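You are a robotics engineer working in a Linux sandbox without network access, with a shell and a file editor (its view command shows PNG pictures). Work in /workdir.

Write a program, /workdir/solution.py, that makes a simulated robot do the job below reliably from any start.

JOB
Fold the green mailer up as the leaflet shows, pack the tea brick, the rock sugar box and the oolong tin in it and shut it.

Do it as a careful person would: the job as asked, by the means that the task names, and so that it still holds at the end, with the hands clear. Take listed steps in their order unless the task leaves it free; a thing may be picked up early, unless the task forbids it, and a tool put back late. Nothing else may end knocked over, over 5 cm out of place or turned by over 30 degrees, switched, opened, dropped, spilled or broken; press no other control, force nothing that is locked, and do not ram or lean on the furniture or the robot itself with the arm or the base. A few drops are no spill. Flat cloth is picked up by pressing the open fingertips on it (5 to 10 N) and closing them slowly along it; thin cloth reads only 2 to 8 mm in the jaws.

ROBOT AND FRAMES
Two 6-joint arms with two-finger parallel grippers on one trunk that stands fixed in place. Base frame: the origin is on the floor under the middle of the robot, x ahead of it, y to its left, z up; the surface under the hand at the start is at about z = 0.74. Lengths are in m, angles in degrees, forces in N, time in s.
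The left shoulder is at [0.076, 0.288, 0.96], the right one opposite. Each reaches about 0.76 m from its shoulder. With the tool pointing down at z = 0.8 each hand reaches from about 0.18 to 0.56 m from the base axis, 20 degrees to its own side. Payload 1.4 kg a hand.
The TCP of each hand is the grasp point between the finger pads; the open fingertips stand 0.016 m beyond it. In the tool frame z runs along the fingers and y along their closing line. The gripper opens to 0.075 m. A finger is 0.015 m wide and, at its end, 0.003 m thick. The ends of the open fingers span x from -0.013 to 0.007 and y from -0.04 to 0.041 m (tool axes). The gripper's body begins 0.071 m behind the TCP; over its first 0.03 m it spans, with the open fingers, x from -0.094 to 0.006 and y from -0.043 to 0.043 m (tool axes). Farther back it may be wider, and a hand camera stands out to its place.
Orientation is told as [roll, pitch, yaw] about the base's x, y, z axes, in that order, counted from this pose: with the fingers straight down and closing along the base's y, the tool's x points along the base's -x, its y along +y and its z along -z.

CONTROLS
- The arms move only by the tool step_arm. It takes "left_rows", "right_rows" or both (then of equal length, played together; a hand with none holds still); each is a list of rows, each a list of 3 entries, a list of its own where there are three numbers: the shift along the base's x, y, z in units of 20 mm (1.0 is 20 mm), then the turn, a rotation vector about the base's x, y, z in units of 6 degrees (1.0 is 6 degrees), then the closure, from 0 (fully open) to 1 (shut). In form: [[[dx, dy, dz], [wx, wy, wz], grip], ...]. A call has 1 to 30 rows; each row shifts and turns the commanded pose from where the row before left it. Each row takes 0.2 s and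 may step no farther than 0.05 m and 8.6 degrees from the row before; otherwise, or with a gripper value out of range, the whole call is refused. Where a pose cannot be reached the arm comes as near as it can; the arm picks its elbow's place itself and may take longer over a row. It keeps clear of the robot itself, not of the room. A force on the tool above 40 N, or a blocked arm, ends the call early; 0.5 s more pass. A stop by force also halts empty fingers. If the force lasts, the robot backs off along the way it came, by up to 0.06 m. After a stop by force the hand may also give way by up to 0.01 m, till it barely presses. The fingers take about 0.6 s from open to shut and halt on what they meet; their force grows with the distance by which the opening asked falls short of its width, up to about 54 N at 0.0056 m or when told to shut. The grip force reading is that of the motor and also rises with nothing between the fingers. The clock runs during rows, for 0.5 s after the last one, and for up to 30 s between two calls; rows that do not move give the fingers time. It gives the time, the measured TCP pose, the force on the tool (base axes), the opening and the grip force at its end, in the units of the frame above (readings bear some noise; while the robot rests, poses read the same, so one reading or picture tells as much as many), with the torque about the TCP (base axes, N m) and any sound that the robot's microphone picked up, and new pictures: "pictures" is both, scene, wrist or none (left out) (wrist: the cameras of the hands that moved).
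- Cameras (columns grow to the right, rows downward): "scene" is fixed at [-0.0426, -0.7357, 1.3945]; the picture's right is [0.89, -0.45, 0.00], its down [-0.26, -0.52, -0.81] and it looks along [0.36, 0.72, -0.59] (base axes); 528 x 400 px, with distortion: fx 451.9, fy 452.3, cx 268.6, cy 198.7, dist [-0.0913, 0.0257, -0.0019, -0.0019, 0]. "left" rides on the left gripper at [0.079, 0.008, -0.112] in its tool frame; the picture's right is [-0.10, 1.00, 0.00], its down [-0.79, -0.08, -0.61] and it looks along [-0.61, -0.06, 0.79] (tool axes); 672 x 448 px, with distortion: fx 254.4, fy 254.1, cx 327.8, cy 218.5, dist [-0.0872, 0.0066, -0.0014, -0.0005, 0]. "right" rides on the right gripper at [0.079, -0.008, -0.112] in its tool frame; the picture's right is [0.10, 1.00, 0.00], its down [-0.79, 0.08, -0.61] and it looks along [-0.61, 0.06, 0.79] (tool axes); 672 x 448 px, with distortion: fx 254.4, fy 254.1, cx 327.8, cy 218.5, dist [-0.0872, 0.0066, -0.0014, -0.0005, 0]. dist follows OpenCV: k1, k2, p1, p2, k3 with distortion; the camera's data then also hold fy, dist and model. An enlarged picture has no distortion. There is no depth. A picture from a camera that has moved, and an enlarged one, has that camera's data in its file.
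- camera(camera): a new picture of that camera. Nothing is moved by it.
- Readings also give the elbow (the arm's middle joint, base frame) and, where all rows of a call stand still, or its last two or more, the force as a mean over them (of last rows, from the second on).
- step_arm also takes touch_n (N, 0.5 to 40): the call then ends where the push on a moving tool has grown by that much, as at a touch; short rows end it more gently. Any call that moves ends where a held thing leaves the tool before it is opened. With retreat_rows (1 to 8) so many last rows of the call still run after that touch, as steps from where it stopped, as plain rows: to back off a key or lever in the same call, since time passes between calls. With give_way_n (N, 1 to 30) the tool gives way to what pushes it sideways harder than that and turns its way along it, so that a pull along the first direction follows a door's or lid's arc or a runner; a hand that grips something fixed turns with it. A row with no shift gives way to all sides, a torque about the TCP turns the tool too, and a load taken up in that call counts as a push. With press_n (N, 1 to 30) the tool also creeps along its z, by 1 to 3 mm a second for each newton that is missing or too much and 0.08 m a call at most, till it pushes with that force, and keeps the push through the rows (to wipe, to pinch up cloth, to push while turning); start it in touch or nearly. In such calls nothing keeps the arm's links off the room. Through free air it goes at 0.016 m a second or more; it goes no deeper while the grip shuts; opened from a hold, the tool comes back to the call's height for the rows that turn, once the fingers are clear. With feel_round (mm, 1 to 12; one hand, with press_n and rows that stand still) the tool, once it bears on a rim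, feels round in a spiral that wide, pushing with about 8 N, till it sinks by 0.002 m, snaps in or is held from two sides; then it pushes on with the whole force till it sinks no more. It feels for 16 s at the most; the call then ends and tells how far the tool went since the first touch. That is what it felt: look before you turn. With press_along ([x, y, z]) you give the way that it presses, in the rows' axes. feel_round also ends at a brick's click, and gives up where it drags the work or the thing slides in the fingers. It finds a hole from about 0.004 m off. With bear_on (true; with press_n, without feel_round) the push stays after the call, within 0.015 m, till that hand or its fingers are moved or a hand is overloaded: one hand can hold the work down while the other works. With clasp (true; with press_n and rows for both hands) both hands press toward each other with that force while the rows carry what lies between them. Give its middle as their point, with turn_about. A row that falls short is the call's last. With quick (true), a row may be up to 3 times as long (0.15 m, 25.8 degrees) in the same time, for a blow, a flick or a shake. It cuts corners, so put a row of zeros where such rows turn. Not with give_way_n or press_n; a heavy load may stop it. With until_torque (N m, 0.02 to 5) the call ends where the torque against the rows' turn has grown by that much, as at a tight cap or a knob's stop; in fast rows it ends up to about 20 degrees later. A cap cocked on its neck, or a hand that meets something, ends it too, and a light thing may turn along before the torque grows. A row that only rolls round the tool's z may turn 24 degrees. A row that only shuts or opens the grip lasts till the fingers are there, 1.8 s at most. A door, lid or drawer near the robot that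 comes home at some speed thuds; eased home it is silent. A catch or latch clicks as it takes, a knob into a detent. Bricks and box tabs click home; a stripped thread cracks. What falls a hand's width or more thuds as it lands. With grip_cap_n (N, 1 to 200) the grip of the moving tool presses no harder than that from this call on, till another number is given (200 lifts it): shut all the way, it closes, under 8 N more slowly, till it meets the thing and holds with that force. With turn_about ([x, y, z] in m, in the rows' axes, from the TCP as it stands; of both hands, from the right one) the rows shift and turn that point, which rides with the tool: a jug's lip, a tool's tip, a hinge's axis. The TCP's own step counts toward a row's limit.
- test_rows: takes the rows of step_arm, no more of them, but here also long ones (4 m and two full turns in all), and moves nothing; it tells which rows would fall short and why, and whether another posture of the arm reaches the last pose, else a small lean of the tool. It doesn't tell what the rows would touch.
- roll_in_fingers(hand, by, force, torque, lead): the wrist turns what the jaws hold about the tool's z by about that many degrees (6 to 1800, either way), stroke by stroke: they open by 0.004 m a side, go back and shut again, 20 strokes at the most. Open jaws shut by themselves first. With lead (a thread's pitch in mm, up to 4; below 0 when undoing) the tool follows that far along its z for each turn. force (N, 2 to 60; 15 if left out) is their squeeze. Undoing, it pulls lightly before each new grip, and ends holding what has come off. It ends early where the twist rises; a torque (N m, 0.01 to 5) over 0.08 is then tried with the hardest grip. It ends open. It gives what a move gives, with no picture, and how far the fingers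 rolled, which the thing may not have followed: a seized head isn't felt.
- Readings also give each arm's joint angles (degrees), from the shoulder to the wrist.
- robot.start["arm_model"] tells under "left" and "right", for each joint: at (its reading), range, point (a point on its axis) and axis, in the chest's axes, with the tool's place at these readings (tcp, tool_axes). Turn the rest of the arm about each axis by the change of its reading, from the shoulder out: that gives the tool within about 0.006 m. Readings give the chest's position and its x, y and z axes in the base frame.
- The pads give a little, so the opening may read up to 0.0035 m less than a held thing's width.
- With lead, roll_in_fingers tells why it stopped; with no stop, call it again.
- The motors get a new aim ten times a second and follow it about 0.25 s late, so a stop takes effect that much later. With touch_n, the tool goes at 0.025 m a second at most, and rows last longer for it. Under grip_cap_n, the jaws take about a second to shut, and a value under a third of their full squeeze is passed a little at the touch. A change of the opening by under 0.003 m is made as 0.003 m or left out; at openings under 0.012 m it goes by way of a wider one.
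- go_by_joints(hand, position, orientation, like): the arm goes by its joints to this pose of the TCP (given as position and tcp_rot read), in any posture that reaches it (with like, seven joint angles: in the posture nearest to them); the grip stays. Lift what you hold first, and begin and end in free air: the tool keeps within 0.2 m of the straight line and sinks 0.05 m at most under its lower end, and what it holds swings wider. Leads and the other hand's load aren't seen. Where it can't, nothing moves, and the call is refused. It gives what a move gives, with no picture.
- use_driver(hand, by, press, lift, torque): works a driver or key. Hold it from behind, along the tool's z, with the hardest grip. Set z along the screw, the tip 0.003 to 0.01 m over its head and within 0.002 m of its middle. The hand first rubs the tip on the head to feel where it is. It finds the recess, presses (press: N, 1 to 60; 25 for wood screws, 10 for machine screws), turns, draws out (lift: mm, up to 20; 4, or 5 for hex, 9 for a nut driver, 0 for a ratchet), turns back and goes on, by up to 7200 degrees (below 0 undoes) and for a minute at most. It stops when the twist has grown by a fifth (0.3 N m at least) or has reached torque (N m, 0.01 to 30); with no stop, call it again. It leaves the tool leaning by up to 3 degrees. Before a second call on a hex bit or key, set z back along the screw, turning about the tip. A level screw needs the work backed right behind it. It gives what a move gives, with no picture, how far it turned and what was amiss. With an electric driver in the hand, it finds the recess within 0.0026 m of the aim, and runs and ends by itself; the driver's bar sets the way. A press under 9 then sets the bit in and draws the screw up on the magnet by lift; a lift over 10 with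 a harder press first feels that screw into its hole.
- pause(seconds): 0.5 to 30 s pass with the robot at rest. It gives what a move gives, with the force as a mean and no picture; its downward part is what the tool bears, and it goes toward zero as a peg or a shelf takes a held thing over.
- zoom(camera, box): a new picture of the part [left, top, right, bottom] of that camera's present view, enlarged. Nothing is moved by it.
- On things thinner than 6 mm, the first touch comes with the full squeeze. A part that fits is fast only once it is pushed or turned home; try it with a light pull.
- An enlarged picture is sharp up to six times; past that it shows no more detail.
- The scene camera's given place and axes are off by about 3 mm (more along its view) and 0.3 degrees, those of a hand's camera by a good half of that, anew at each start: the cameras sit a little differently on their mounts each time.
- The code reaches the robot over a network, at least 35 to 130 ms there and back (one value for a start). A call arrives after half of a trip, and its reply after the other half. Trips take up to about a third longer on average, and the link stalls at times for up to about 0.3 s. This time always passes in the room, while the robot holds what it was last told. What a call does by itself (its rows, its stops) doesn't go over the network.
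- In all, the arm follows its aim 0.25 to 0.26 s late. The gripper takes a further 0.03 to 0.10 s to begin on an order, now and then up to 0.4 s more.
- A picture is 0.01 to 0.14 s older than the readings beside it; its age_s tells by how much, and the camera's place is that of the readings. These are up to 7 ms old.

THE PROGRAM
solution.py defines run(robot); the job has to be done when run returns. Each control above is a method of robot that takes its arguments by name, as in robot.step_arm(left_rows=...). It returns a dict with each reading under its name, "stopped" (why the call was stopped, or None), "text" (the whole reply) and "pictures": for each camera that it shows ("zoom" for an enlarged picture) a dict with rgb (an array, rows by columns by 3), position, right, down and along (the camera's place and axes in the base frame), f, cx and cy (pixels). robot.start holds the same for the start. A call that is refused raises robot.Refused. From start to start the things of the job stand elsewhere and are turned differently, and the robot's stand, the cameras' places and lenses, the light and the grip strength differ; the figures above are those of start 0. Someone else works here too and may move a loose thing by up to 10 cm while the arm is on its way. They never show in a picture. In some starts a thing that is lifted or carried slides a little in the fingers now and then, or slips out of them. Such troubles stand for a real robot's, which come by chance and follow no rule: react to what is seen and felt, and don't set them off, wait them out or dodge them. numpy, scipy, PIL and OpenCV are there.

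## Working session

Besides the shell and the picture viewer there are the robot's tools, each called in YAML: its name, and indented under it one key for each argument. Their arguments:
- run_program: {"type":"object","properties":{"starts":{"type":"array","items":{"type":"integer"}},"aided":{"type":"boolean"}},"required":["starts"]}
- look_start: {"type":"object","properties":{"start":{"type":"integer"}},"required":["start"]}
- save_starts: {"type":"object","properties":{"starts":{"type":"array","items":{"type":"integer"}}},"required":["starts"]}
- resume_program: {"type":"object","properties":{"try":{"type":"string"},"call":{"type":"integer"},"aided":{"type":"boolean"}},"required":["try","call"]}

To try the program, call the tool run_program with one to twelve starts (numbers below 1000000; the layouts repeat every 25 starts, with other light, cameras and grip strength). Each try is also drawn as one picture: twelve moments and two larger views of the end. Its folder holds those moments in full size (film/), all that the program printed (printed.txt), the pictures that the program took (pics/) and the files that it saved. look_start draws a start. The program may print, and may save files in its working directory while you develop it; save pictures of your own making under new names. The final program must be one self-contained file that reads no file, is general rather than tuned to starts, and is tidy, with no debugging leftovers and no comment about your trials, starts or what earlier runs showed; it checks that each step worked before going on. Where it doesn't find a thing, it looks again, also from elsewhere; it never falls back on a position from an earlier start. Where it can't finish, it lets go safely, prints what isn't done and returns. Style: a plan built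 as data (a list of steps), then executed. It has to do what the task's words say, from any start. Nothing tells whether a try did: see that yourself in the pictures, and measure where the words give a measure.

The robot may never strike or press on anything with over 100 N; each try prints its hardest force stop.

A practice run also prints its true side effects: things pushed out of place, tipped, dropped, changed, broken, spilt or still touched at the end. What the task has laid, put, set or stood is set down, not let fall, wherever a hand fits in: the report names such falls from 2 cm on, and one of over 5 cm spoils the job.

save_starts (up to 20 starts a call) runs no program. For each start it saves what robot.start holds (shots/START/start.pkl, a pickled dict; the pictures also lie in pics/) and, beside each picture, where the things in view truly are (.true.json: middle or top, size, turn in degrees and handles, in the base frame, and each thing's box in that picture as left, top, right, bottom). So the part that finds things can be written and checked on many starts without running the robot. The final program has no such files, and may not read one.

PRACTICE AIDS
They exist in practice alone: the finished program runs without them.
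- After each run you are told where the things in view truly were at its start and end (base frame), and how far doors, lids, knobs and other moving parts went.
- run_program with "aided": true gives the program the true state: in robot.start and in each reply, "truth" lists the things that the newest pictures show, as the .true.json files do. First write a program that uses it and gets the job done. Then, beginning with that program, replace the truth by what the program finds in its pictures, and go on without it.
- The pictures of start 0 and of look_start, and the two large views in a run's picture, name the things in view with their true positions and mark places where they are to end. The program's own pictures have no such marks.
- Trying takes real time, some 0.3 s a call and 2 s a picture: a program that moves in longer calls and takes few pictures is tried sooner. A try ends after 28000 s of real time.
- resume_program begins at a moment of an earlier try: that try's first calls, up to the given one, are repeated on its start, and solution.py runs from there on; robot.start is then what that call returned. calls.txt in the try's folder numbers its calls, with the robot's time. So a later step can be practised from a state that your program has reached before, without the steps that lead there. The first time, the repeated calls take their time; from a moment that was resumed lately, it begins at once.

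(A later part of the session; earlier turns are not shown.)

```bash
cd /workdir && cat src/e_job.py src/f_lay.py src/g_walls.py
```

```text
# ---------------------------------------------------------------- what is known of the work

class Job:
    def __init__(self, robot):
        self.rig = Rig(robot)
        self.mailer = Mailer(pose([440, 0, TABLE]))
        self.rounds = []
        self.places, self.last_places = {}, {}

    def believe(self, mailer):
        self.mailer = mailer
        self.rig.obstacles = self.things()

    def things(self, without=None):
        """Points all over the mailer and the items."""
        return np.vstack([self.mailer.cloud()] + [apply(self.places[item.name], body(item) * [share, share, 1])
                                                  for item in ITEMS if item.name in self.places and item is not without
                                                  for share in (1, 0.7, 0.35)])

    def put(self, item, place):
        """Note where the item lies; None if that isn't known."""
        self.places.pop(item.name, None)
        if place is not None:
            self.places[item.name] = self.last_places[item.name] = place
        self.believe(self.mailer)

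    def notice(self, view, items=ITEMS):
        """Note the places of those items that the view shows, and give them."""
        spots = {item: spot_item(item, view, self.mailer) for item in items}
        for item, spot in spots.items():
            if spot:
                self.put(item, spot.place)
        return [item for item in items if spots[item]]

    def look(self, unsure=None, shift=4, states=({},)):
        """Bring the model up to date.

        unsure gives the range of each crease that has been worked on, states the ways in which it may have been left.
        """
        views = [self.rig.view(hand) for hand in self.rig.hands] + [self.rig.view()]
        fit = max((track_mailer(self.mailer.folded(state), views, unsure or {}, shift) for state in states), key=merit)
        if fit.support < 40 or fit.misfit > 0.5:
            raise Trouble("the mailer isn't seen as expected")
        self.believe(fit.mailer)
        return fit

    def let_go(self):
        """Stop pushing, open jaws that hold something, and draw the hands back."""
        rig = self.rig
        rig.refresh(rig.left)
        for hand in rig.hands:
            hand.restart(hand.command, hand.way.grip)
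        rig.move({hand: hand.way._replace(grip=closure(hand.opening + 16) if hand.opening > 0.4 else hand.way.grip)
                  for hand in rig.hands}, rest=3, may_stop=True)
        for hand in rig.hands:
            ways = [pose([0, 0, up]) @ hand.aim @ pose([0, 0, -back]) for back, up in ((55, 15), (0, 55), (25, 0))]
            if hand.aim[2, 3] < TABLE + 200:
                rig.move({hand: next((way for way in ways if hand.room(way) > 1), hand.aim)}, pace=15, may_stop=True)

    def stand_back(self, *hands, grip=None):
        """Take these hands up to their own sides, from where they overlook the work."""
        for hand in hands or self.rig.hands:
            post = looking_at(np.array([400, 70 * hand.side, TABLE]), tool(-40 * hand.side), 420)
            if grip is not None or max(gap(hand.aim, post)) > 1:
                self.rig.travel(hand, post, grip)


def find_blank(job, attempt):
    rig = job.rig
    for hand in rig.hands[::-1]:
        target = np.array([430 + 50 * attempt, 60 * hand.side, TABLE])
        rig.travel(hand, looking_at(target, tool(-20 * hand.side, -12), 440), OPEN)
    doubt = (3, 0.5) if job.rounds else (20, 5)
    views = [rig.view()] + [rig.view(hand, doubt) for hand in rig.hands]
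    fit = search_mailer(Mailer(pose([440, 0, TABLE])), views, 240, 180)
    if fit.support < 200 or fit.misfit > 0.5:
        raise Trouble("the flat mailer isn't to be seen")
    job.believe(fit.mailer)


def gauge_arms(job, attempt, postures):
    """Look at the flat blank in many postures: its known outline shows how far the joints' readings are off."""
    rig, sightings = job.rig, []
    if attempt:
        find_blank(job, 0)
    middle = apply(job.mailer.pose, [0, 60, 0])
    for hand in rig.hands:
        job.stand_back(rig.other(hand))
        for roll, pitch, yaw, distance, ahead in postures:
            axes = tool(-roll * hand.side, pitch, yaw * hand.side)
            choices = [looking_at(middle + [ahead - back, aside * hand.side, 0], axes, distance)
                       for back in (0, 50, 100, 150) for aside in (0, 60, 120)]
            for tip in choices:
                if hand.room(tip) > 6 and hand.points(tip)[:, 0].max() < 620:
                    rig.travel(hand, tip)
                    sightings.append(sight_blank(rig, hand, job.mailer, (4, 1) if job.rounds else (20, 5)))
                    break
    sightings = [s for s in sightings if s]
    if min(sum(s.hand == name for s in sightings) for name in HANDS) < 0.6 * len(postures):
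        raise Trouble("the blank was lost from sight")
    rounds = job.rounds + [(job.mailer.pose, sightings)]
    arms, blanks, misfit = solve_arms(rounds)
    if misfit > 4:
        raise Trouble("the blank moved while it was looked at")
    job.rounds = rounds
    for hand in rig.hands:
        goal = hand.goal - hand.offset
        hand.offset, hand.mount = arms[hand.name]
        hand.goal = goal + hand.offset
        hand.way = hand.way._replace(tip=pose(-hand.trim) @ hand.tip_at(hand.goal))
    job.believe(Mailer(blanks[-1]))


# ---------------------------------------------------------------- laying the blank out

WORK_SPOT = np.array([405, 0, TABLE])
BLANK_MIDDLE = np.array([0, 46, 0])
DRAG_WEIGHT = 9


def fingertip(point, hand):
    """The shut fingertips upright over this point of the table, leaning away from the other hand."""
    choices = [pose([*point[:2], TABLE], tool(-roll * hand.side, pitch))
               for roll in (14, 24) for pitch in (-10, -20, -30)]
    return next((tip for tip in choices if hand.room(tip) > 10), choices[-1])


def firm_point(hand, places):
    """Where this hand turns the blank best: far from its middle, near a corner of a panel, and well on the table."""
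    points = np.mgrid[-216:217:6, -108:280:6, 0:1].reshape(3, -1).T
    panels = panel_at(points)
    inside = np.all([panel_at(points + 9 * step) == panels for step in CUBE], axis=0) & (panels >= 0)
    boxes = np.array([[extreme([corner[:2] for corner in p.outline], axis=0) for extreme in (np.min, np.max)] for p in PANELS])
    spread = ((points[:, :2] - boxes[panels, 0]) * (boxes[panels, 1] - points[:, :2])).sum(1)
    x, y, _ = np.array([apply(place, points) for place in places]).T
    aside = (y - [apply(place, BLANK_MIDDLE)[1] for place in places]) * hand.side
    stray = np.max([352 - x, x - 495, 85 - aside, aside - 200, 0 * x], axis=(0, 2))
    return points[np.where(inside, spread / ((points - BLANK_MIDDLE) ** 2 + 1).sum(1) + stray / 20, np.inf).argmin()]


def drag(job, goal, hands):
    """Press the fingertips on the flat blank and take it to the goal pose. One hand only shifts it."""
    rig, start = job.rig, job.mailer.level()
    places = [blend(start @ pose(BLANK_MIDDLE), goal @ pose(BLANK_MIDDLE), s) @ pose(-BLANK_MIDDLE) for s in np.linspace(0, 1, 7)]
    shift = apply(inverse(start), goal[:3, 3])
    paths = {}
    for hand in hands:
        point = firm_point(hand, places) if len(hands) > 1 else BLANK_MIDDLE + 45 * shift / np.linalg.norm(shift)
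        spots = np.array([apply(place, point) for place in places])
        axes = min((fingertip(spot, hand)[:3, :3] for spot in spots), key=lambda R: abs(R[2, 2]))
        pulls = np.gradient(spots, axis=0)
        pulls *= 0.48 * DRAG_WEIGHT / (np.linalg.norm(pulls, axis=1)[:, None] + 0.2)
        paths[hand] = [Way(pose(spot + [0, 0, 1], axes), pull - [0, 0, DRAG_WEIGHT]) for spot, pull in zip(spots, pulls)]
        rig.travel(hand, pose([0, 0, 22]) @ paths[hand][0].tip, SHUT)
    rig.move({hand: [ways[0].tip, Way(ways[0].tip, (0, 0, -DRAG_WEIGHT))] for hand, ways in paths.items()}, pace=10, rest=1)
    rig.move(paths, pace=14, rest=1)
    rig.move({hand: [Way(hand.aim, (0, 0, -4)), hand.aim, pose([0, 0, 40]) @ hand.aim] for hand in paths})
    tell('dragged to %s' % where(Mailer(goal)))
    job.mailer.pose = blend(start, goal, 0.85)


def lay_blank(job, attempt):
    """Bring the blank to the work spot, with its front and back walls to the two hands."""
    rig = job.rig
    for _ in range(8):
        job.stand_back()
        job.look(shift=20)
        now = job.mailer.level()
        middle, twist = apply(now, BLANK_MIDDLE), -wrap(job.mailer.yaw, 180)
        if np.linalg.norm([*(now[:2, 3] - WORK_SPOT[:2]) / [12, 24], twist / 4.5]) < 1 + attempt / 2:
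            return
        target = WORK_SPOT + (rz(job.mailer.yaw + twist) @ BLANK_MIDDLE if abs(twist) < 45 else 0)
        shift = target - middle
        if np.linalg.norm(shift) > 75:
            drag(job, pose(shift) @ now, [rig.left if (middle + target)[1] > 0 else rig.right])
        else:
            drag(job, pose(shift) @ about(middle, rz(np.clip(1.1 * twist, -45, 45))) @ now, rig.hands)
    raise Trouble("the blank doesn't come to lie straight")


# ---------------------------------------------------------------- front and back wall

class Crease:
    """Axes at a crease of the base that runs away from the robot: x along it, y across it to the base's middle, z up.

    hand is the one outside the crease, helper the other. They are mirrored as needed, so a roll above 0
    always leans the gripper to the outside.
    """

    def __init__(self, job, panel):
        level = job.mailer.level()
        self.origin = apply(level, [*PANELS[INDEX[panel]].hinge, 0])
        inward = (level[:3, 3] - self.origin) / np.linalg.norm(level[:3, 3] - self.origin)
        self.mirror = np.sign(inward[1])
        self.axes = np.array([np.cross(inward, [0, 0, self.mirror]), inward, [0, 0, 1]]).T
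        self.hand = job.rig.right if self.mirror > 0 else job.rig.left
        self.helper = job.rig.other(self.hand)

    def way(self, point, roll, pitch=-12, yaw=0, push=(0, 0, 0), grip=None, finger=0):
        """With finger, the point is that of a fingertip this far inward from the middle of the jaws."""
        R = self.axes @ tool(roll, pitch, yaw) @ np.diag([1, self.mirror, 1])
        touch = finger * self.mirror
        return Way(pose(self.origin + self.axes @ point - touch * R[:, 1], R), self.axes @ push, grip, touch)

    def local(self, point):
        return (point - self.origin) @ self.axes

    def angle_at(self, hand):
        """How far a panel is folded that leans on this hand's fingertips."""
        _, y, z = self.local(hand.tip[:3, 3])
        return heading([-y, z - CARD / 2]) + np.degrees(FINGERTIP / np.hypot(y, z))


FINGERTIP = 3.5
ALONG = -40


def on_panel(angle, radius, x=ALONG):
    """Where fingertips touch the outer face of a panel that is folded by this angle."""
    return np.array([x, -radius * cos(angle) - FINGERTIP * sin(angle), CARD / 2 + radius * sin(angle) - FINGERTIP * cos(angle)])


def inward(angle):
    return np.array([0, sin(angle), cos(angle)])


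def crease_moment(angle, rest):
    """About what a long crease resists with, in N mm."""
    return np.clip(6.5 * (angle - rest), 0, 170 + angle)


def hold_down(rig, hand, way, force):
    """Press the shut fingertips on the card."""
    rig.travel(hand, pose([0, 0, 20]) @ way.tip, SHUT)
    rig.move({hand: [way.tip, Way(way.tip, (0, 0, -force))]}, pace=10, rest=1)


def let_up(rig, hand, height=40):
    rig.move({hand: [hand.aim, hand.aim @ pose([0, 0, -height])]})


def pinch_front(job, attempt):
    """Pinch the flat front wall between its edge and the base, and tip the gripper over to start the crease."""
    rig = job.rig
    for tip_over in (28, 42, 42, 42):
        crease = Crease(job, "front")
        hand = crease.hand
        job.stand_back(crease.helper)

        def jaw(z, roll, press=0):
            return crease.way([ALONG, 11.5, z], roll, push=[0, 0, -press], finger=FULL_OPEN / 2)

        upright = 4 if job.mailer["front"] < 5 else 0
        rig.travel(hand, jaw(22, upright).tip, OPEN)
        rig.settle(hand)
        rig.move({hand: [jaw(1, upright), jaw(1, upright, 22)]}, pace=8, rest=1)
        rig.set_grip(hand, SHUT, cap=15)
        stop = rig.move({hand: [jaw(1, -roll, 22) for roll in span(0, tip_over, 4)]}, rest=1, may_stop=True)
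        if not stop:
            rig.move({hand: [jaw(1, -15, 22), jaw(1, -15, 3)]}, may_stop=True)
        rig.set_grip(hand, OPEN)
        rig.move({hand: pose([0, 0, 50]) @ hand.aim})
        rig.travel(hand, crease.way([ALONG, -120, 60], 50).tip, SHUT)
        job.look({"front": (0, 35)}, shift=6)
        if job.mailer["front"] > 17:
            return
    raise Trouble("the front wall doesn't come up")


def tilt_base(job, attempt):
    """Hold the back wall down and raise the whole base by the front wall: that starts the back crease."""
    rig, front, back = job.rig, Crease(job, "front"), Crease(job, "back")
    hand, depth = front.hand, 2 * HALF_WIDTH
    hold_down(rig, back.hand, back.way([ALONG + 20, -16, 1], 38), 14)
    lean = job.mailer["front"] + 5
    rig.travel(hand, front.way([ALONG, -85, 20], 55).tip, SHUT)
    rig.move({hand: front.way([ALONG, -68, 4], 55)}, pace=10)
    rig.settle(hand)
    touch = on_panel(lean, 36) - [0, depth, 0]

    def raised(angle, force):
        return front.way(rx(-angle) @ touch + [0, depth, 0], np.interp(angle, [30, 100], [55, 35]), push=force * inward(angle + 8))

    rig.move({hand: [front.way([ALONG, touch[1] + depth, 4], 55), raised(0, 0)]}, pace=8)
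    rig.move({hand: [raised(angle, min(angle / 7, 2)) for angle in span(0, 100, 6)]}, pace=20, rest=1)
    rig.move({hand: [raised(angle, 0) for angle in span(100, 35, 8)] + [front.way([ALONG, -70, 90], 55)]}, pace=25)

    def lowered(angle):
        return back.way(rx(angle) @ [ALONG + 20, 52, 3], np.interp(angle, [0, 70], [22, 38]))

    rig.move({back.hand: [back.hand.aim, back.way([ALONG + 20, -8, 30], 38)]})
    rig.move({back.hand: [lowered(angle) for angle in span(75, 0, 8)]}, pace=10, rest=2)
    rig.move({back.hand: back.way([ALONG + 20, 70, 90], 22)})
    job.mailer["back"] = 50
    job.believe(job.mailer)
    job.stand_back()
    job.look({"front": (10, 45), "back": (25, 70)}, shift=15)


# where the helper holds the base (from the crease; its roll, pitch and force), and how far out the hand comes in from
WALL_WORK = {"back": (90, -44, -12, 15, 165), "front": (64, 0, 0, 18, 60)}


def press_over(job, wall, peak):
    """Push the wall over to about this angle and let it spring back. Gives the angle that it reached."""
    rig, crease, rest, radius = job.rig, Crease(job, wall), job.mailer[wall], 43
    hand, helper = crease.hand, crease.helper
    inside, roll, pitch, weight, outside = WALL_WORK[wall]
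    holder = crease.way([ALONG + 20, inside, 1], roll, pitch)

    def pushed(angles, extra=0, share=1):
        forces = [share * (crease_moment(angle, rest) / radius + extra) * inward(angle) for angle in angles]
        return {hand: [crease.way(on_panel(angle, radius), np.interp(angle, [75, 150], [55, 40]),
                                  np.interp(angle, [75, 150], [-18, -28]), push=force)
                       for angle, force in zip(angles, forces)],
                helper: [Way(holder.tip, crease.axes @ [0, -0.6 * force[1], -weight]) for force in forces]}

    start = pushed([rest - 13])[hand][0]
    job.stand_back(hand)
    hold_down(rig, helper, holder, weight)
    rig.travel(hand, pose(crease.axes @ [0, -outside, 12]) @ start.tip, SHUT)
    rig.move({hand: [pose(crease.axes @ [0, -30, 0]) @ start.tip, start]}, pace=18)
    rig.move(pushed(span(rest - 13, peak, 7)), rest=2)
    extra = 0
    for _ in range(3):
        short = peak - crease.angle_at(hand)
        tell('at %.0f extra %.1f' % (peak - short, extra))
        if short < 3:
            break
        extra += min(0.25 * short, 3)
        rig.move(pushed([peak], extra), rest=2)
    reached = crease.angle_at(hand)
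    rig.move(pushed(span(peak, 62, 9), share=0.4))
    rig.move({hand: pose(crease.axes @ [0, -90, 15]) @ hand.aim, helper: holder})
    rig.move({helper: pose([0, 0, 70]) @ holder.tip})
    job.mailer[wall] = max(rest, 0.6 * reached - 10)
    job.believe(job.mailer)
    return reached


def stand_wall(job, attempt, wall, peak, least):
    """Over-fold the wall so far that it springs back to nearly upright."""
    for _ in range(3):
        if job.mailer[wall] > least:
            return
        reached = press_over(job, wall, peak)
        job.stand_back()
        job.look({wall: (60, 100), f"left {wall} ear": (-50, 0), f"right {wall} ear": (-50, 0)}, shift=8)
        peak = min(reached + (least + 6 - job.mailer[wall]) / 0.6, 170)
    raise Trouble(f"the {wall} wall doesn't stay up")
```

```bash
cd /workdir && cat src/h_sides.py src/z_plan.py dev/hooks.py dev/build.py
```

```text
# ---------------------------------------------------------------- ears and side walls

FACING = pose([430, 0, TABLE], rz(-90))
CARD_GRIP = 25


def front_wall_grip(mailer, x, heel, lean):
    """Jaws over the top of the front wall at x, their heel toward this end of it and raised by lean."""
    frame = mailer.frames()[INDEX["front"]]
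    along, down = -heel * frame[:3, 0], frame[:3, 1]
    return pose(apply(frame, [x, -94, CARD / 2]), np.array([along, np.cross(down, along), down]).T @ ry(-lean))


def has_card(hand):
    return 0.4 < hand.opening < 7


def take_front_wall(job, hand, tip):
    rig, up = job.rig, -job.mailer.frames()[INDEX["front"]][:3, 1]
    rig.travel(hand, pose(48 * up) @ tip, closure(32))
    rig.settle(hand)
    rig.move({hand: tip}, pace=15)
    rig.set_grip(hand, SHUT, CARD_GRIP)
    if not has_card(hand):
        raise Trouble("the front wall isn't in the jaws")


def leave_front_wall(job, hand):
    job.rig.set_grip(hand, closure(26))
    job.rig.move({hand: pose([0, 0, 55]) @ hand.aim}, may_stop=True)


def face_robot(job, attempt):
    """Turn and shift the box by its front wall, taking a new hold where the wrist can't turn on."""
    rig = job.rig
    for _ in range(5):
        now = job.mailer.level()
        distance, angle = gap(now, FACING)
        if distance < 12 and angle < 4:
            return
        motions = [blend(now, FACING, share) @ inverse(now) for share in np.linspace(0, 1, 13)]
        choices = []
        for hand, heel, lean in product(rig.hands, (1, -1), (10, 30)):
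            tip = front_wall_grip(job.mailer, -26 * heel, heel, lean)
            rooms = np.minimum.accumulate([min(hand.room(m @ tip), hand.room(pose([0, 0, 55]) @ m @ tip)) for m in motions])
            if tip[1, 3] * hand.side > -45:
                choices.append(((rooms > 4).sum(), rooms[0], hand, tip))
        count, _, hand, tip = max(choices, key=lambda choice: choice[:2])
        if count < 2:
            raise Trouble("neither hand reaches the front wall")
        job.stand_back(rig.other(hand))
        take_front_wall(job, hand, tip)
        rig.move({hand: [pose([0, 0, 1]) @ motion @ tip for motion in motions[:count]]}, pace=15, rest=1, may_stop=True)
        leave_front_wall(job, hand)
        job.mailer.pose = motions[count - 1] @ job.mailer.pose
        job.believe(job.mailer)
        job.stand_back()
        job.look({"front": (65, 100)}, shift=12)
    raise Trouble("the box doesn't come to face the robot")


def hold_base(job, crease, inside, roll):
    """The helper holds the base down, this far from the crease."""
    holder = crease.way([-12, inside, 1], -roll, -24)
    job.stand_back(crease.hand)
    hold_down(job.rig, crease.helper, holder, 18)


def leave_base(job, crease):
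    helper = crease.helper
    job.rig.move({helper: [helper.aim, pose([-10, 0, 70]) @ helper.aim]})


def fold_ear(job, attempt, side, end):
    """Push the ear round, well past square, so that it springs back to lie along the side."""
    rig, name, peak = job.rig, f"{side} {end} ear", 150
    for _ in range(3):
        rest = job.mailer[name]
        if rest > 68:
            return
        crease, trial = Crease(job, f"{side} wall"), copy.deepcopy(job.mailer)
        hand = crease.hand

        def pushed(angle, share=1, radius=42):
            trial[name] = angle
            frame = trial.frames()[INDEX[name]]
            point = apply(frame, [-(96 + radius) * SIDE[side], 88 if end == "back" else -88, -5])
            force = share * 0.28 * crease_moment(angle, rest) / 42 * frame[:3, 2]
            pitch = np.interp(angle, [40, 150], [-10, -22]) if end == "back" else 0
            return crease.way(crease.local(point), 48, pitch, 90, push=force @ crease.axes)

        hold_base(job, crease, 108, 15)
        rig.travel(hand, pushed(rest - 12, radius=85).tip, SHUT)
        rig.settle(hand)
        rig.move({hand: [pushed(rest - 16, radius=62)] + [pushed(angle) for angle in span(rest - 18, peak, 9)]}, pace=14, rest=2)
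        tell('peak')
        rig.move({hand: [pushed(angle, 0.4) for angle in span(peak, 70, 12)]}, pace=20)
        rig.move({hand: hand.aim @ pose([0, 0, -60])})
        leave_base(job, crease)
        job.mailer[name] = 0.6 * peak - 10
        job.believe(job.mailer)
        job.stand_back()
        job.look({name: (rest - 10, 105), end: (60, 100)})
        peak = min(peak + (84 - job.mailer[name]) / 0.6, 185)
    raise Trouble(f"the {name} doesn't stay in")


def behind_wing(job, side, angle, out=116):
    """Fingertips behind this wing of the lid, with the back wall at this angle."""
    crease, trial = Crease(job, f"{side} wall"), copy.deepcopy(job.mailer)
    trial["back"] = angle
    return crease.way(crease.local(apply(trial.frames()[INDEX["lid"]], [-out * SIDE[side], 185, -4])), 62, 0, 90)


CHAIN_ALONG = -30
SQUEEZES = [(30, 14), (45, 18), (55, 22)]     # to shut the doubled wall, and to hold it while the jaws lean


def chain(side):
    return [f"{side} {name}" for name in ("wall", "top", "inner")]


def on_chain(total):
    """Where a fingertip touches the inner wall when the side's three creases are folded by this much in all."""
    def along(angle):
        return np.array([0, -cos(angle), sin(angle)])

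    outer, slope = min(0.75 * total, 90), max(total, 52)
    edge = [CHAIN_ALONG, 0, CARD / 2] + 58.6 * along(outer) + 6.4 * along((outer + total) / 2) + 61.3 * along(total)
    return edge - 22 * along(slope) - 2.5 * inward(slope)


def chain_force(total):
    """Past level, friction lets the fingertip push straight down; the jaws do the rest between them."""
    outer = min(0.75 * total, 90)
    force = 0.6 * max(crease_moment(outer, 0) / 100, crease_moment((total - outer) / 2, 0) / 38)
    return force * inward(min(total, 180)) * np.interp(total, [215, 245], [1, 0])


def seat_tabs(rig, crease, attempt):
    """Squeeze the doubled wall low down, then lean the jaws inward: that draws the tabs down toward their slots."""
    hand, clicks = crease.hand, rig.clicks

    def astride(opening, height, roll=0, press=0):
        return crease.way([CHAIN_ALONG, opening / 2 - 1 + 1.2 * roll, height], roll, -15, push=(0, 0, -press),
                          grip=closure(opening) if opening > 9 else SHUT)

    rig.move({hand: astride(38, 6, press=6)}, pace=6, rest=2)
    for squeeze, hold in SQUEEZES[:2 + attempt]:
        rig.move({hand: astride(9, 6)}, pace=3, rest=3, grip_cap_n=squeeze)
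        tell('shut %.1f' % hand.opening)
        if hand.opening < 12:
            rig.move({hand: hand.way}, rest=1, grip_cap_n=hold)
            rig.move({hand: [astride(9, 3, -roll, 13) for roll in span(0, 20, 3)]}, rest=2, may_stop=True)
            tell('rolled %.1f %s' % (hand.opening, crease.local(hand.tip[:3, 3])))
        rig.move({hand: [hand.way._replace(grip=closure(30)), astride(30, 3, -8, 6), astride(30, 6)]}, pace=4, rest=1)
        tell('open')
        if rig.clicks > clicks:
            break


def roll_side(job, attempt, side):
    """Raise the outer wall and roll the inner wall over the ears."""
    rig, crease = job.rig, Crease(job, f"{side} wall")
    hand, helper = crease.hand, crease.helper

    def rolled(total, opening=0):
        return crease.way(on_chain(total), np.interp(total, [60, 125, 190], [48, 22, 0]), -15, push=chain_force(total),
                          grip=closure(opening), finger=opening / 2)

    def straddled(start, end):
        return [rolled(total, on_chain(total)[1] + np.interp(total, [125, 205, 225], [30, 24, 3])) for total in span(start, end, 6)]

    first = 12 if job.mailer[f"{side} wall"] < 22 else 45
    rig.travel(hand, crease.way([CHAIN_ALONG, -150, 30 if first == 12 else 50], 48, -15).tip, SHUT)
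    hold = front_wall_grip(job.mailer, 26 * SIDE[side], -SIDE[side], 40)
    take_front_wall(job, helper, hold)
    job.mailer["front"] = 89
    held = front_wall_grip(job.mailer, 26 * SIDE[side], -SIDE[side], 40)
    under = rolled(first).tip
    if first == 12:
        rig.move({helper: Way(pose([0, 0, 42]) @ hold, (0, 0, 0.5))}, pace=15)
    rig.move({hand: [pose(crease.axes @ [0, -25, 2]) @ under, under]}, pace=12, rest=1)
    tell('under')
    rig.move({helper: [hold, Way(held, (0, 0, -12))]}, pace=10, rest=1)
    rig.move({hand: [rolled(total) for total in span(first, 125, 7)] + [rolled(125, opening) for opening in span(0, 54, 9)]
              + straddled(125, 180)}, pace=16)
    tell('180')
    rig.move({helper: held})
    leave_front_wall(job, helper)
    start = max(job.mailer["back"] - 24, 48)
    rig.travel(helper, behind_wing(job, helper.name, start, 160).tip, SHUT)
    rig.move({helper: [behind_wing(job, helper.name, angle) for angle in span(start, 93, 8)]}, pace=16, rest=1)
    job.mailer["back"] = 90
    rig.move({hand: straddled(180, 205)}, pace=16, rest=2)
    tell('205 %.1f %s' % (hand.opening, (hand.tip - hand.aim)[:3, 3]))
    rig.move({hand: straddled(205, 230)}, pace=8, rest=1)
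    tell('230 %.1f' % hand.opening)
    rig.move({helper: [behind_wing(job, helper.name, 80), behind_wing(job, helper.name, 80, 170)]})
    seat_tabs(rig, crease, attempt)
    rig.move({hand: pose([0, 0, 75]) @ hand.aim})
    tell('up')
    job.believe(job.mailer.folded(dict(zip(chain(side), (90, 80, 100)))))
    job.stand_back()
    job.look({"front": (65, 100), "back": (55, 100)}, shift=12)


def press_ridge(job, side):
    """Press on the inner corner of the side wall's ridge, so that its tabs sit deep."""
    rig, crease = job.rig, Crease(job, f"{side} wall")
    hand, ridge = crease.hand, crease.way([-10, 6, 62], -6, -10, 90).tip
    rig.travel(hand, pose([0, 0, 15]) @ ridge, closure(40))
    rig.settle(hand)
    rig.move({hand: [ridge, Way(ridge, (0, 0, -20))]}, pace=6, rest=2)
    tell('ridge %s' % (hand.tip - hand.aim)[:3, 3])
    let_up(rig, hand)
    job.stand_back(hand)


def lock_side(job, attempt, side):
    """Roll the side wall over its ears and press it home, till its tabs have clicked."""
    if not attempt:
        job.rig.clicks = 0
    if not job.rig.clicks:
        roll_side(job, attempt, side)
    press_ridge(job, side)
    if not job.rig.clicks:
        raise Trouble("the tabs didn't click home")
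    job.mailer.lock(chain(side) + [f"{side} front ear", f"{side} back ear", "front", "back"])
# ---------------------------------------------------------------- the plan

# unsure and states tell Job.look what a step that went wrong may have left behind
Step = namedtuple("Step", "what action settings unsure states", defaults=({}, {}, ({},)))
TRIES = 3

# roll, pitch and yaw of the tool, the camera's distance, and how far beyond the blank's middle it looks
FIRST_LOOKS = [(5, -15, 0, 380, 0), (10, 12, 0, 260, -60), (48, 0, 0, 340, -20), (-12, -20, -35, 290, 50),
               (25, 0, 65, 290, 0), (30, -10, -70, 280, 0)]
SECOND_LOOKS = [(50, -12, 0, 220, -40), (55, 0, 0, 300, 40), (20, -12, 0, 200, 20), (-25, -15, 0, 240, -60),
                (0, -32, 0, 260, 80), (0, 5, 0, 210, -60), (15, -15, 80, 240, 0), (15, -5, -80, 240, 0)]
WALLS = {"front": (0, 100), "back": (0, 100)}

PLAN = [
    Step("find the flat mailer", find_blank, unsure=None),
    Step("gauge the arms", gauge_arms, dict(postures=FIRST_LOOKS), None),
    Step("set aside what is in the way", make_room),
    Step("lay the blank straight", lay_blank),
    Step("gauge the arms at the work spot", gauge_arms, dict(postures=SECOND_LOOKS), None),
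    Step("start the front crease", pinch_front, {}, {"front": (0, 45)}),
    Step("start the back crease", tilt_base, {}, WALLS),
    Step("stand the back wall up", stand_wall, dict(wall="back", peak=147, least=72), WALLS),
    Step("stand the front wall up", stand_wall, dict(wall="front", peak=155, least=73), WALLS),
    Step("turn the front to the robot", face_robot, {}, WALLS),
    *[Step(f"fold the {side} {end} ear in", fold_ear, dict(side=side, end=end), {f"{side} {end} ear": (-40, 105), end: (55, 100)})
      for side in HANDS for end in ("back", "front")],
    *[Step(f"roll the {side} side wall over till it clicks", lock_side, dict(side=side),
           {**dict.fromkeys(chain(side), (0, 100)), "front": (60, 100), "back": (55, 100)},
           [dict(zip(chain(side), angles)) for angles in ((0, 0, 0), (45, 20, 20), (45, 45, 45), (90, 80, 100))])
      for side in HANDS[::-1]],
    Step("set the box straight", face_robot),
    Step("pack the tea brick", pack, dict(item=BRICK, along=49, slide=0)),
    Step("pack the rock sugar box", pack, dict(item=SUGAR, along=-8, slide=7)),
    Step("pack the oolong tin", pack, dict(item=TIN, along=-55, slide=9)),
    Step("tuck the lid's wings in", tuck_wings, {}, {"lid": (-15, 90), **dict.fromkeys(WINGS, (-10, 92))},
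         [{"lid": lid, **dict.fromkeys(WINGS, wing)} for lid, wing in ((0, 0), (15, 50), (65, 88))]),
    Step("bend the flap", bend_flap, {}, LID_FREE),
    Step("tuck the flap in", tuck_flap, {}, LID_FREE, [{"lid": 65, "flap": 25}, {"lid": 62, "flap": 65}, {"lid": 90, "flap": 90}]),
    Step("press the lid home", press_lid, {}, LID_FREE),
]


def perform(job, step):
    """Carry a step out. After trouble: let go, see how things stand, and try again."""
    for attempt in range(TRIES):
        try:
            if attempt and step.unsure is not None:
                job.stand_back()
                job.look(step.unsure, shift=20, states=step.states)
            step.action(job, attempt, **step.settings)
            return True
        except Trouble as trouble:
            print(f"{step.what}: {trouble}")
            job.let_go()
    return False


def run(robot):
    job = Job(robot)
    for k, step in enumerate(PLAN):
        if not perform(job, step):
            print("Not done:", "; ".join(later.what for later in PLAN[k:]))
            return


# ================================================================ DEV HOOKS
import pickle, base64, time, traceback
from PIL import Image
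np.set_printoptions(precision=1, suppress=True, linewidth=200)
TN = {'front': 'front wall', 'back': 'back wall', 'lid': 'lid', 'flap': 'tuck flap'}
for _s in ('left', 'right'):
    TN.update({_s + ' front ear': _s + ' front ear', _s + ' back ear': _s + ' back ear', _s + ' wall': _s + ' outer wall',
               _s + ' top': _s + ' wall top', _s + ' inner': _s + ' inner wall', _s + ' wing': _s + ' lid wing'})
SHORT = {n: ''.join(w[0] for w in n.split()).upper() if ' ' in n else n[:2] for n in TN}
for _s in 'lr': SHORT[('left' if _s == 'l' else 'right') + ' wing'] = _s.upper() + 'G'


class Spy:
    def __init__(s, robot, n):
        s.r, s.n, s.start, s.Refused, s.T, s.fresh = robot, n, robot.start, robot.Refused, {}, set()
        s.take(robot.start)

    def take(s, rep):
        s.last = rep
        t = rep.get('truth') or []
        t = t['things'] if isinstance(t, dict) else t
        s.fresh = {x['name'].replace('green mailer ', '') for x in t}
        s.T.update({x['name'].replace('green mailer ', ''): x for x in t})

    def __getattr__(s, name):
        def call(**kw):
            s.n += 1
            rep = getattr(s.r, name)(**kw)
            s.take(rep)
            x = [f'{k}: {v}' for k, v in rep.items() if ('reach' in k or k == 'stopped') and v]
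            x += [l for l in rep.get('text', '').split('\n') if any(w in l for w in ('click', 'sound', 'heard', 'thud', 'crack'))]
            if x: print(f'  #{s.n}', *[y[:110] for y in x])
            return rep
        return call


def angs(m): return ' '.join(f'{SHORT[n]}={m[n]:.0f}' for n in TN if abs(m[n]) > .9)
def where(m): return f'@{m.pose[0,3]:.0f},{m.pose[1,3]:.0f},{m.yaw:.0f}'


def true_mailer():
    T = SPY.T
    m = copy.deepcopy(JOB.mailer)
    if 'green mailer' in T:
        g = T['green mailer']
        m.pose = pose([g['centre'][0] * 1e3, g['centre'][1] * 1e3, TABLE], rz(g['yaw']))
        m.tilt = g['tilt']
    for n, t in TN.items():
        if t in T: m[n] = T[t]['now']
    return m


def tell(tag=''):
    tag = tag.replace("array", "")
    if 'green mailer' in SPY.T:
        m = true_mailer()
        news = [f'{SHORT[n]}={m[n]:.0f}' for n in TN if abs(m[n] - TOLD.get(n, 0)) > 0.9]
        TOLD.update({n: m[n] for n in TN if abs(m[n] - TOLD.get(n, 0)) > 0.9})
        print(f'#{SPY.n} {tag} T{where(m)}' + f' t{m.tilt}' * bool(m.tilt), *news)
    else:
        print(f'#{SPY.n} {tag}')


def titems(tag=''):
    if 'green mailer' not in SPY.T: return
    L = inverse(true_mailer().level())
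    print('   items', tag, *[f"{it.name.split()[-1]}{apply(L, np.array(SPY.T[it.name]['centre']) * 1e3)}y{wrap(SPY.T[it.name]['yaw'] - true_mailer().yaw, 180):.0f}t{SPY.T[it.name].get('tilt')}"
                             for it in ITEMS if it.name in SPY.T and np.linalg.norm(apply(L, np.array(SPY.T[it.name]['centre']) * 1e3)) < 150])


def snap(name, half=170, at=(0, 0, 30)):
    sc = SPY.camera(camera='scene')['pictures']['scene'] if 'scene' not in CAMS else CAMS['scene']
    CAMS['scene'] = sc
    v = View(sc, camera_pose(sc), (1, 1)); p = apply(JOB.mailer.level(), at); u = v.pixels(p)
    h = half * sc['f'] / np.linalg.norm(p - v.pose[:3, 3])
    r = SPY.zoom(camera='scene', box=[int(max(0, u[0] - h)), int(max(0, u[1] - h * .75)), int(min(528, u[0] + h)), int(min(400, u[1] + h * .75))])
    Image.fromarray(np.clip(r['pictures']['zoom']['rgb'] * 1.3, 0, 255).astype(np.uint8)).save(name + '.png')


def wsnap(hand, name, box=(148, 20, 508, 260)):
    r = SPY.zoom(camera=hand.name, box=list(box))
    Image.fromarray(np.clip(r['pictures']['zoom']['rgb'] * 1.3, 0, 255).astype(np.uint8)).save(name + '.png')


CAMS = {}
TOLD = {}
USE_TRUTH = False
_look, _solve = Job.look, solve_arms


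def solve_arms(rounds):
    r = _solve(rounds); print('arms', *[v[0] for v in r[0].values()], 'misfit %.2f' % r[2], len(rounds[-1][1])); return r


def dev_look(self, unsure=None, **k):
    a = (); k['unsure'] = unsure
    if 'MOCK' in globals():
        for n, (lo, hi) in (k.get('unsure') or {}).items(): self.mailer[n] = (lo + hi) / 2 if not lo <= self.mailer[n] <= hi or self.mailer[n] == 0 else self.mailer[n]
        for n in ('front', 'back'):
            if self.mailer[n] > 70: self.mailer[n] = 88
        return self.believe(self.mailer)
    before = copy.deepcopy(self.mailer)
    log = []
    view = self.rig.view
    self.rig.view = lambda *b, **c: log.append(view(*b, **c)) or log[-1]
    try:
        fit = _look(self, *a, **k)
    except Trouble:
        if not USE_TRUTH: raise
        fit = None; print('LOOK FAILED')
    finally:
        del self.rig.view
        t = true_mailer() if 'green mailer' in SPY.T else None
        pickle.dump(dict(before=vars(before), args=(k.get('unsure'), k.get('shift', 4)), truth=t and vars(t), views=[(v.picture, v.pose, v.doubt, v.blind > 0) for v in log]), open(f'look{SPY.n}.pkl', 'wb'))
    if t and fit:
        m = fit.mailer
        bad = ' '.join(f'{SHORT[n]}:{m[n]:.0f}/{t[n]:.0f}' for n in TN if abs(m[n] - t[n]) > (3 if n in (k.get('unsure') or {}) else 7))
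        print(f'#{SPY.n} look s{fit.support} m{fit.misfit:.2f} d', (m.pose - t.pose)[:2, 3], '%.1f' % wrap(m.yaw - t.yaw), bad)
    if USE_TRUTH:
        if fit and np.linalg.norm((fit.mailer.pose - t.pose)[:2, 3]) < 20: t.pose = fit.mailer.pose
        self.believe(t)
    return fit


Job.look = dev_look


def freeze(job, k):
    d = {key: v for key, v in vars(job).items() if key not in ('rig', 'mailer', 'rounds')}
    return dict(k=k, n=SPY.n, job=d, mailer=vars(job.mailer), hands=[dict(vars(h), way=tuple(h.way)) for h in job.rig.hands],
                rounds=[(b, [tuple(s) for s in ss]) for b, ss in job.rounds], T=SPY.T)


import sys, builtins
QUIET = True
_out = []


def print(*a, **k):
    line = ' '.join(map(str, a))
    _out.append(line)
    open('log.txt', 'a').write(line + '\n')
    if not QUIET or not line.lstrip().startswith(('#', 'arms', 'items')): builtins.print(line[:200])


def run(robot):
    global SPY, JOB
    st = pickle.loads(base64.b64decode(RESUME)) if RESUME else None
    SPY = Spy(robot, st['n'] if st else 0)
    if st:
        fake = dict(position=[0, 0, 0], right=[1, 0, 0], down=[0, 1, 0], along=[0, 0, 1])
        SPY.start = dict(SPY.pause(seconds=0.5), pictures=dict(left=fake, right=fake))
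    JOB = job = Job(SPY)
    first = 0
    if st:
        first = st['k']; vars(job).update(st['job']); vars(job.mailer).update(st['mailer'])
        for h, d in zip(job.rig.hands, st['hands']): vars(h).update(d, way=Way(*d['way']))
        job.rounds = [(b, [Sighting(*s) for s in ss]) for b, ss in st['rounds']]
        SPY.T = st['T'] | SPY.T
        job.believe(job.mailer)
    if 'patch' in globals(): patch(job)
    for k, step in list(enumerate(PLAN))[first:LAST]:
        t0 = time.process_time()
        try:
            ok = perform(job, step)
        except Exception:
            print(traceback.format_exc()[-700:]); ok = False
        tell(f'[{k}] {step.what} ({time.process_time() - t0:.0f}s) {where(job.mailer)} |')
        if 'pack' in step.what or 'flap' in step.what: titems()
        if not ok:
            print('FAILED at', k, step.what); break
        pickle.dump(freeze(job, k + 1), open(f'st{k + 1}.pkl', 'wb'))
    if 'green mailer' in SPY.T: print('END', angs(true_mailer()))
"""build.py [-f] [-r RUN STEP] [-l LAST] [extra.py]  -> solution.py"""
import sys,glob,pickle,base64
a=sys.argv[1:];s=''.join(open(f).read() for f in sorted(glob.glob('/workdir/src/*.py')))
if '-f' not in a:
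    res=None;last=None
    if '-r' in a:
        i=a.index('-r');d=glob.glob(f'/workdir/runs/{a[i+1]}*')[0];b=open(f'{d}/st{a[i+2]}.pkl','rb').read()
        res=base64.b64encode(b).decode();print('try',d.split('/')[-1],'call',pickle.loads(b)['n'])
    if '-l' in a: last=int(a[a.index('-l')+1])
    s+=open('/workdir/dev/hooks.py').read()+f'\nRESUME={res!r}\nLAST={last}\n'
    for f in a:
        if f.endswith('.py'): s+=open(f).read()
compile(s,'solution.py','exec');open('/workdir/solution.py','w').write(s)
```

```bash
cd /workdir && ls runs | tail -12; for s in 0 2 4 8 10; do echo == $s; grep -n -A40 '\[13\]' runs/061_start$s/log.txt | cut -c1-170 | head -42; done
```

```text
058_start0
058_start2
058_start3
058_start4
059_start2
060_start2
061_start0
061_start10
061_start2
061_start3
061_start4
061_start8
== 0
48:#299 [13] fold the right front ear in (1s) @431,-3,-90 | T@440,-18,-92 RFE=82
49-#305 under T@432,-15,-93 t19 fr=51
50-#308 180 T@436,-17,-93 fr=90 RFE=90 RBE=96 RW=90 RT=41 RI=43
51-#314 205 67.8 [-0.8 -0.6 -4. ] T@434,-18,-92 fr=84 ba=89 li=1 RBE=89 RW=86 RT=62 RI=54
52-#315 230 35.0 T@432,-19,-91 ba=87 RW=90 RT=76 RI=62
53-#318 shut 8.6 T@436,-17,-92 t1 ba=83 RT=70 RI=110
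54-#320 rolled 16.6 [-30.7   3.3   2.9] T@440,-12,-92 RT=74 RI=106
55-#321 open T@440,-11,-92 RI=105
56-#322 shut 8.6 T@440,-14,-92
57-  #324 heard: click, click
58-#324 rolled 16.5 [-28.3   4.8   4.5] T@443,-10,-92 RT=80 RI=100
59-#325 open T@443,-10,-93 fr=88 ba=87 RW=90 RT=82 RI=97
60-#326 up T@443,-10,-93
61-#331 look s735 m0.15 d [-10.1  15.8] 2.5 fr:84/88 RFE:76/90 RBE:77/90
62-#334 ridge [-2.7  2.2 -2.9] T@443,-10,-93 RT=94 RI=86
63-#337 [14] roll the right side wall over till it clicks (1s) @433,6,-91 | T@442,-10,-93 RT=93
64-#344 under T@440,-10,-93 t1 fr=90
65-#347 180 T@438,-11,-93 LFE=89 LBE=89 LW=83 LT=83 LI=12
66-#353 205 66.9 [-1.8  2.7  2.6] T@435,-11,-95 LW=81 LI=30 RG=2
67-#354 230 35.8 T@435,-6,-95 ba=89 li=0 LBE=90 LW=90 LT=99 LI=37
68-#357 shut 8.6 T@441,-12,-93 LT=71 LI=109
69-#359 rolled 16.6 [-30.3   5.3   3.7] T@444,-15,-93 LFE=90 LT=79 LI=101
70-#360 open T@444,-17,-93 LT=80 LI=99
71-  #361 heard: click, click
72-#361 shut 8.6 T@443,-12,-93 LI=100
73-#363 rolled 16.3 [-30.9   6.6   3.6] T@447,-16,-93 LT=81
74-#364 open T@446,-19,-94 LI=98
75-#365 up T@446,-19,-94
76-#370 look s617 m0.30 d [-9.8 14.5] 2.2 LFE:76/90 LBE:75/90
77-#373 ridge [-2.6 -3.4 -3.2] T@446,-19,-94 LT=95 LI=86
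78-#376 [15] roll the left side wall over till it clicks (1s) @436,-5,-92 | T@446,-18,-94
79-#376 [16] set the box straight (0s) @436,-5,-92 | T@446,-18,-94
80-#380 hover [-5.2  1.5  0. ] -0.0 T@446,-18,-94
81-#384 gripped 44.6 of 45 [-0.3  0.1 -0.9] T@446,-18,-94
82-#391 down [-0.6 -0.4  0.9] T@446,-18,-94
83-#400 seen [49.8  3.7  2.7] T@446,-18,-94
84-#400 [17] pack the tea brick (1s) @436,-5,-92 | T@446,-18,-94
85-   items  brick[49.   1.4 12. ]y-90t0
86-#404 hover [-4.2 -0.4  0. ] 1.9 T@446,-18,-94
87-#409 gripped 41.3 of 42 [-2.4  1.1 -1.7] T@446,-18,-94
88-#419 down [-1.2 -0.9  0.2] T@446,-18,-94
== 2
57:#366 [13] fold the right front ear in (1s) @430,2,-90 | T@441,-9,-92 RFE=82
58-#375 under T@432,-8,-92 t19 fr=49
59-#378 180 T@435,-9,-92 fr=89 RFE=90 RBE=96 RW=90 RT=35 RI=49
60-#384 205 66.5 [-2.6 -0.4 -3.2] T@433,-11,-91 fr=80 ba=89 li=1 LG=2 RFE=89 RBE=89 RW=88 RT=52 RI=64
61-#385 230 35.0 T@431,-11,-90 ba=88 LG=3 RFE=93 RW=90 RT=57 RI=80
62-#388 shut 12.7 T@434,-5,-91 ba=81 LG=1 RFE=90 RT=55 RI=120
63-#389 open T@436,-6,-91 RW=89 RT=46 RI=112
64-#390 shut 8.5 T@436,-5,-91 fr=81 RW=90 RT=56 RI=123
65-#392 rolled 16.3 [-33.1   4.9   2.9] T@439,0,-91 ba=82 RT=60 RI=120
66-#393 open T@437,-5,-91 RW=89 RT=48 RI=110
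67-#394 up T@426,-7,-88 t21 RT=47 RI=111
68-roll the right side wall over till it clicks: the mailer isn't seen as expected
69-roll the right side wall over till it clicks: the mailer isn't seen as expected
70-roll the right side wall over till it clicks: the mailer isn't seen as expected
71-#414 [14] roll the right side wall over till it clicks (24s) @430,2,-90 | T@306,-181,-56 t73 fr=80 ba=72 RFE=82 RBE=77 RW=52 RT=33 RI=70 RG=1
72-FAILED at 14 roll the right side wall over till it clicks
73-END fr=80 ba=72 LFE=78 LBE=71 LG=1 RFE=82 RBE=77 RW=52 RT=33 RI=70 RG=1
== 4
54:#329 [13] fold the right front ear in (1s) @430,-0,-91 | T@434,-13,-92 RFE=80
55-#338 under T@426,-11,-93 t20 fr=55
56-#341 180 T@430,-12,-93 fr=89 RFE=90 RBE=96 RW=90 RT=45 RI=41
57-#347 205 67.0 [-2.5 -2.9 -0.9] T@406,-24,-81 fr=85 ba=71 li=1 RBE=95 RT=41 RI=69
58-#348 230 38.5 T@407,-20,-81 li=2 RFE=104 RBE=94 RW=92 RT=24 RI=102
59-#351 shut 32.4 T@407,-20,-81 ba=73 li=1 RFE=100 RBE=93 RT=21 RI=110
60-#352 open T@407,-20,-81 RT=24
61-#353 shut 27.0 T@407,-20,-81 ba=75 RFE=97 RI=113
62-#354 open T@418,-7,-83 ba=76 RFE=94 RT=30 RI=111
63-  #355 stopped: stopped in row 3 (right hand): the held thing left the tool; the commanded pose is now the measured o
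64-roll the right side wall over till it clicks: the arm stopped: stopped in row 3 (right hand): the held thing left the tool; the commanded pose is now the measured one
65-#364 look s789 m0.15 d [-6.1 12.6] 1.2 LBE:81/72 RT:-16/23 RI:107/66
66-#372 under T@388,3,-83 fr=83 ba=75 RFE=81 RBE=79 RW=51 RT=23 RI=66
67-#375 180 T@387,3,-83 fr=89 RW=25 RT=21 RI=61
68-#381 205 65.2 [ -9.   -8.8 -10. ] T@376,-7,-75 fr=84 ba=80 RFE=80 RW=34 RT=20 RI=58
69-#382 230 35.3 T@375,-1,-75 RFE=90 RW=39
70-#385 shut 2.2 T@396,4,-87 fr=82 ba=77 RFE=94 RW=32 RT=20 RI=61
71-#387 rolled 9.4 [-30.9   8.4   4.1] T@399,12,-87 fr=84 RFE=96 RW=20 RI=63
72-#388 open T@410,21,-95 RFE=80 RW=2
73-#389 shut 2.2 T@395,5,-87 fr=83 ba=75 RFE=94 RW=16
74-#391 rolled 10.1 [-29.9   5.1   4.3] T@396,9,-87 fr=87
75-#392 open T@405,21,-94 fr=84 RFE=80 RW=3
76-#393 shut 2.2 T@392,6,-86 RFE=94 RW=16
77-#395 rolled 8.3 [-29.6  10.2   3.4] T@393,14,-87 fr=86 RW=10
78-#396 open T@396,23,-91 fr=84 ba=74 RFE=80 RW=3
79-#397 up T@396,23,-91 RW=15
80-#402 look s651 m0.31 d [-6.7 13.7] 1.8 LBE:80/72 RW:92/15 RT:80/21 RI:100/63
81-#408 ridge [-31.1  -0.2 -50.7] T@392,20,-91 fr=70 RFE=70
82-roll the right side wall over till it clicks: the tabs didn't click home
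83-#418 look s780 m0.14 d [-6.6 13.3] 1.8 LBE:79/72 RW:11/16 RT:42/21 RI:44/63
84-#427 under T@382,22,-91 t19 fr=52
85-#430 180 T@386,18,-91 fr=88 RW=14
86-#436 205 67.0 [-9.5 -7.7 -9.9] T@372,13,-85 fr=84 ba=80 RW=16
87-#437 230 36.0 T@372,16,-85 RFE=90
88-#440 shut 2.2 T@378,26,-89 fr=83 ba=78 RFE=88
89-#442 rolled 9.4 [-35.3  10.2   2.6] T@383,31,-93 fr=86 RFE=93 RW=2
90-#443 open T@387,39,-94 fr=84 RFE=80
91-#444 shut 2.2 T@377,26,-89 ba=76 LBE=72 RFE=88 RW=14
92-#446 rolled 9.4 [-33.2  12.6   3.2] T@382,33,-93 fr=87 RFE=93 RW=6
93-#447 open T@384,38,-95 fr=84 RFE=80 RW=4
94-#448 shut 2.2 T@376,26,-90 ba=75 RFE=89 RW=14
== 8
56:#351 [13] fold the right front ear in (1s) @439,21,-85 | T@433,27,-84 RFE=83
57-#360 under T@429,27,-84 t18 fr=54 ba=81
58-#363 180 T@430,27,-84 fr=90 ba=57 RFE=89 RBE=88 RW=88 RT=10 RI=78
59-#369 205 67.2 [0.9 6.1 7.3] T@430,27,-85 fr=86 ba=59 li=-0 RBE=91 RW=90 RT=12 RI=88
60-#370 230 38.6 T@433,31,-84 ba=61 RBE=90 RT=9 RI=103
61-#373 shut 36.4 T@441,38,-82 RT=8 RI=107
62-#374 open T@441,38,-82 ba=62 RFE=94 RBE=91 RI=106
63-#375 shut 31.1 T@441,38,-82 RFE=92 RT=5 RI=109
64-#376 open T@442,38,-82 RFE=98 RT=9 RI=104
65-#377 up T@430,55,-88 RFE=85 RBE=74 RW=61 RT=12 RI=79
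66-#382 look s614 m0.28 d [ 5.3 -7.8] -0.5 fr:82/86 RFE:72/83 RBE:97/73 RW:90/48 RT:80/10 RI:100/64 RG:-1/32
67-#387 ridge [-32.9  -3.  -53.6] T@454,147,-109 fr=85 ba=83 RFE=82 RBE=47 RW=9 RT=15 RI=105
68-roll the right side wall over till it clicks: the tabs didn't click home
69-#397 look s532 m0.21 d [ 7.6 -5.9] -1.3 RFE:72/82 RBE:97/51 RT:15/10 RI:60/64 RG:3/32
70-#405 under T@458,151,-107 fr=84 ba=73 RBE=51 RW=23 RT=10 RI=64
71-#408 180 T@458,151,-107 fr=89
72-roll the right side wall over till it clicks: a pose is out of reach
73-#421 look s488 m0.19 d [ 7.2 -6. ] -1.3 ba:76/73 RFE:72/82 RBE:96/51 RT:17/9 RI:56/62 RG:7/32
74-#430 under T@458,152,-107 fr=84 RI=62
75-#433 180 T@458,152,-107 fr=90
76-roll the right side wall over till it clicks: a pose is out of reach
77-#440 [14] roll the right side wall over till it clicks (18s) @465,145,-108 | T@458,152,-107 fr=86
78-FAILED at 14 roll the right side wall over till it clicks
79-END fr=86 ba=73 LFE=81 LBE=72 RFE=82 RBE=51 RW=23 RT=9 RI=62 RG=32
== 10
48:#298 [13] fold the right front ear in (1s) @432,-4,-90 | T@436,-11,-91 RFE=82
49-#307 under T@429,-9,-92 t19 fr=50
50-#310 180 T@432,-11,-92 fr=90 RFE=90 RBE=98 RW=90 RT=47 RI=35
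51-#316 205 66.7 [-0.5 -1.1 -3.1] T@426,-12,-88 fr=85 ba=85 li=2 RBE=89 RW=86 RT=72 RI=42
52-#317 230 36.2 T@425,-14,-88 RBE=90 RW=90 RT=89 RI=44
53-#320 shut 8.6 T@432,-10,-91 t1 ba=84 RT=73 RI=107
54-  #322 heard: click, click
55-#322 rolled 16.5 [-28.5   7.6   2.7] T@437,-2,-91 RT=80 RI=101
56-#323 open T@436,-2,-91 fr=87 ba=87 RI=100
57-#324 up T@436,-2,-91
58-#329 look s651 m0.16 d [-3.8  7.5] 1.0 fr:84/87 RFE:77/90 RBE:76/90
59-#335 ridge [-2.3 -0.3 -2.5] T@436,-2,-91 RT=94 RI=86
60-#338 [14] roll the right side wall over till it clicks (1s) @432,6,-90 | T@436,-2,-91 RW=90 RT=93
61-#347 under T@431,-2,-92 t1 fr=90
62-#350 180 T@429,-4,-91 li=0 LFE=89 LBE=89 LW=83 LT=83 LI=12
63-#356 205 67.4 [-1.3  2.1  2.6] T@425,-4,-93 LW=82 LT=84 LI=29 RG=2
64-#357 230 35.7 T@426,0,-94 ba=89 LBE=90 LW=90 LT=98 LI=37
65-#360 shut 8.6 T@430,-6,-92 LT=70 LI=110
66-#362 rolled 14.6 [-26.2  14.    3.7] T@437,-17,-92 LFE=90 LT=79 LI=101
67-#363 open T@437,-17,-92 LI=99
68-  #364 heard: click, click
69-#364 shut 8.6 T@436,-5,-92 LT=81
70-#366 rolled 16.0 [-27.3   8.6   4. ] T@441,-12,-92 LT=83 LI=98
71-#367 open T@436,-16,-93 fr=89 LI=96
72-#368 up T@436,-16,-93
73-#373 look s505 m0.32 d [-4.4  6.3] 1.2 LFE:78/90 LBE:75/90
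74-#377 ridge [-1.3 -2.7 -2.2] T@436,-16,-93 LT=94 LI=86
75-#380 [15] roll the left side wall over till it clicks (1s) @432,-10,-92 | T@436,-15,-93 LT=93
76-#380 [16] set the box straight (0s) @432,-10,-92 | T@436,-15,-93
77-#384 hover [-2.9  1.4  0. ] 0.4 T@436,-15,-93
78-#388 gripped 44.6 of 45 [-0.1  0.3 -0.9] T@436,-15,-93
79-#396 down [-0.1 -0.1  0.5] T@436,-15,-93
80-#405 seen [47.1  4.9  2.7] T@436,-15,-93
81-#405 [17] pack the tea brick (1s) @432,-10,-92 | T@436,-15,-93
82-   items  brick[48.   0.5 12. ]y-90t0
83-#410 hover [5.9 2.5 0. ] 0.3 T@436,-15,-93
84-#414 gripped 41.3 of 42 [-1.5  0.5 -2.2] T@436,-15,-93
85-#425 down [-0.4 -1.  -1. ] T@436,-15,-93
86-#430 seen [-1.5 14.2  2.7] T@436,-15,-93
87-#430 [18] pack the rock sugar box (1s) @432,-10,-92 | T@436,-15,-93
88-   items  brick[50.   0.6 12. ]y-89t0 box[-0.1  2.  13. ]y-90t0
```

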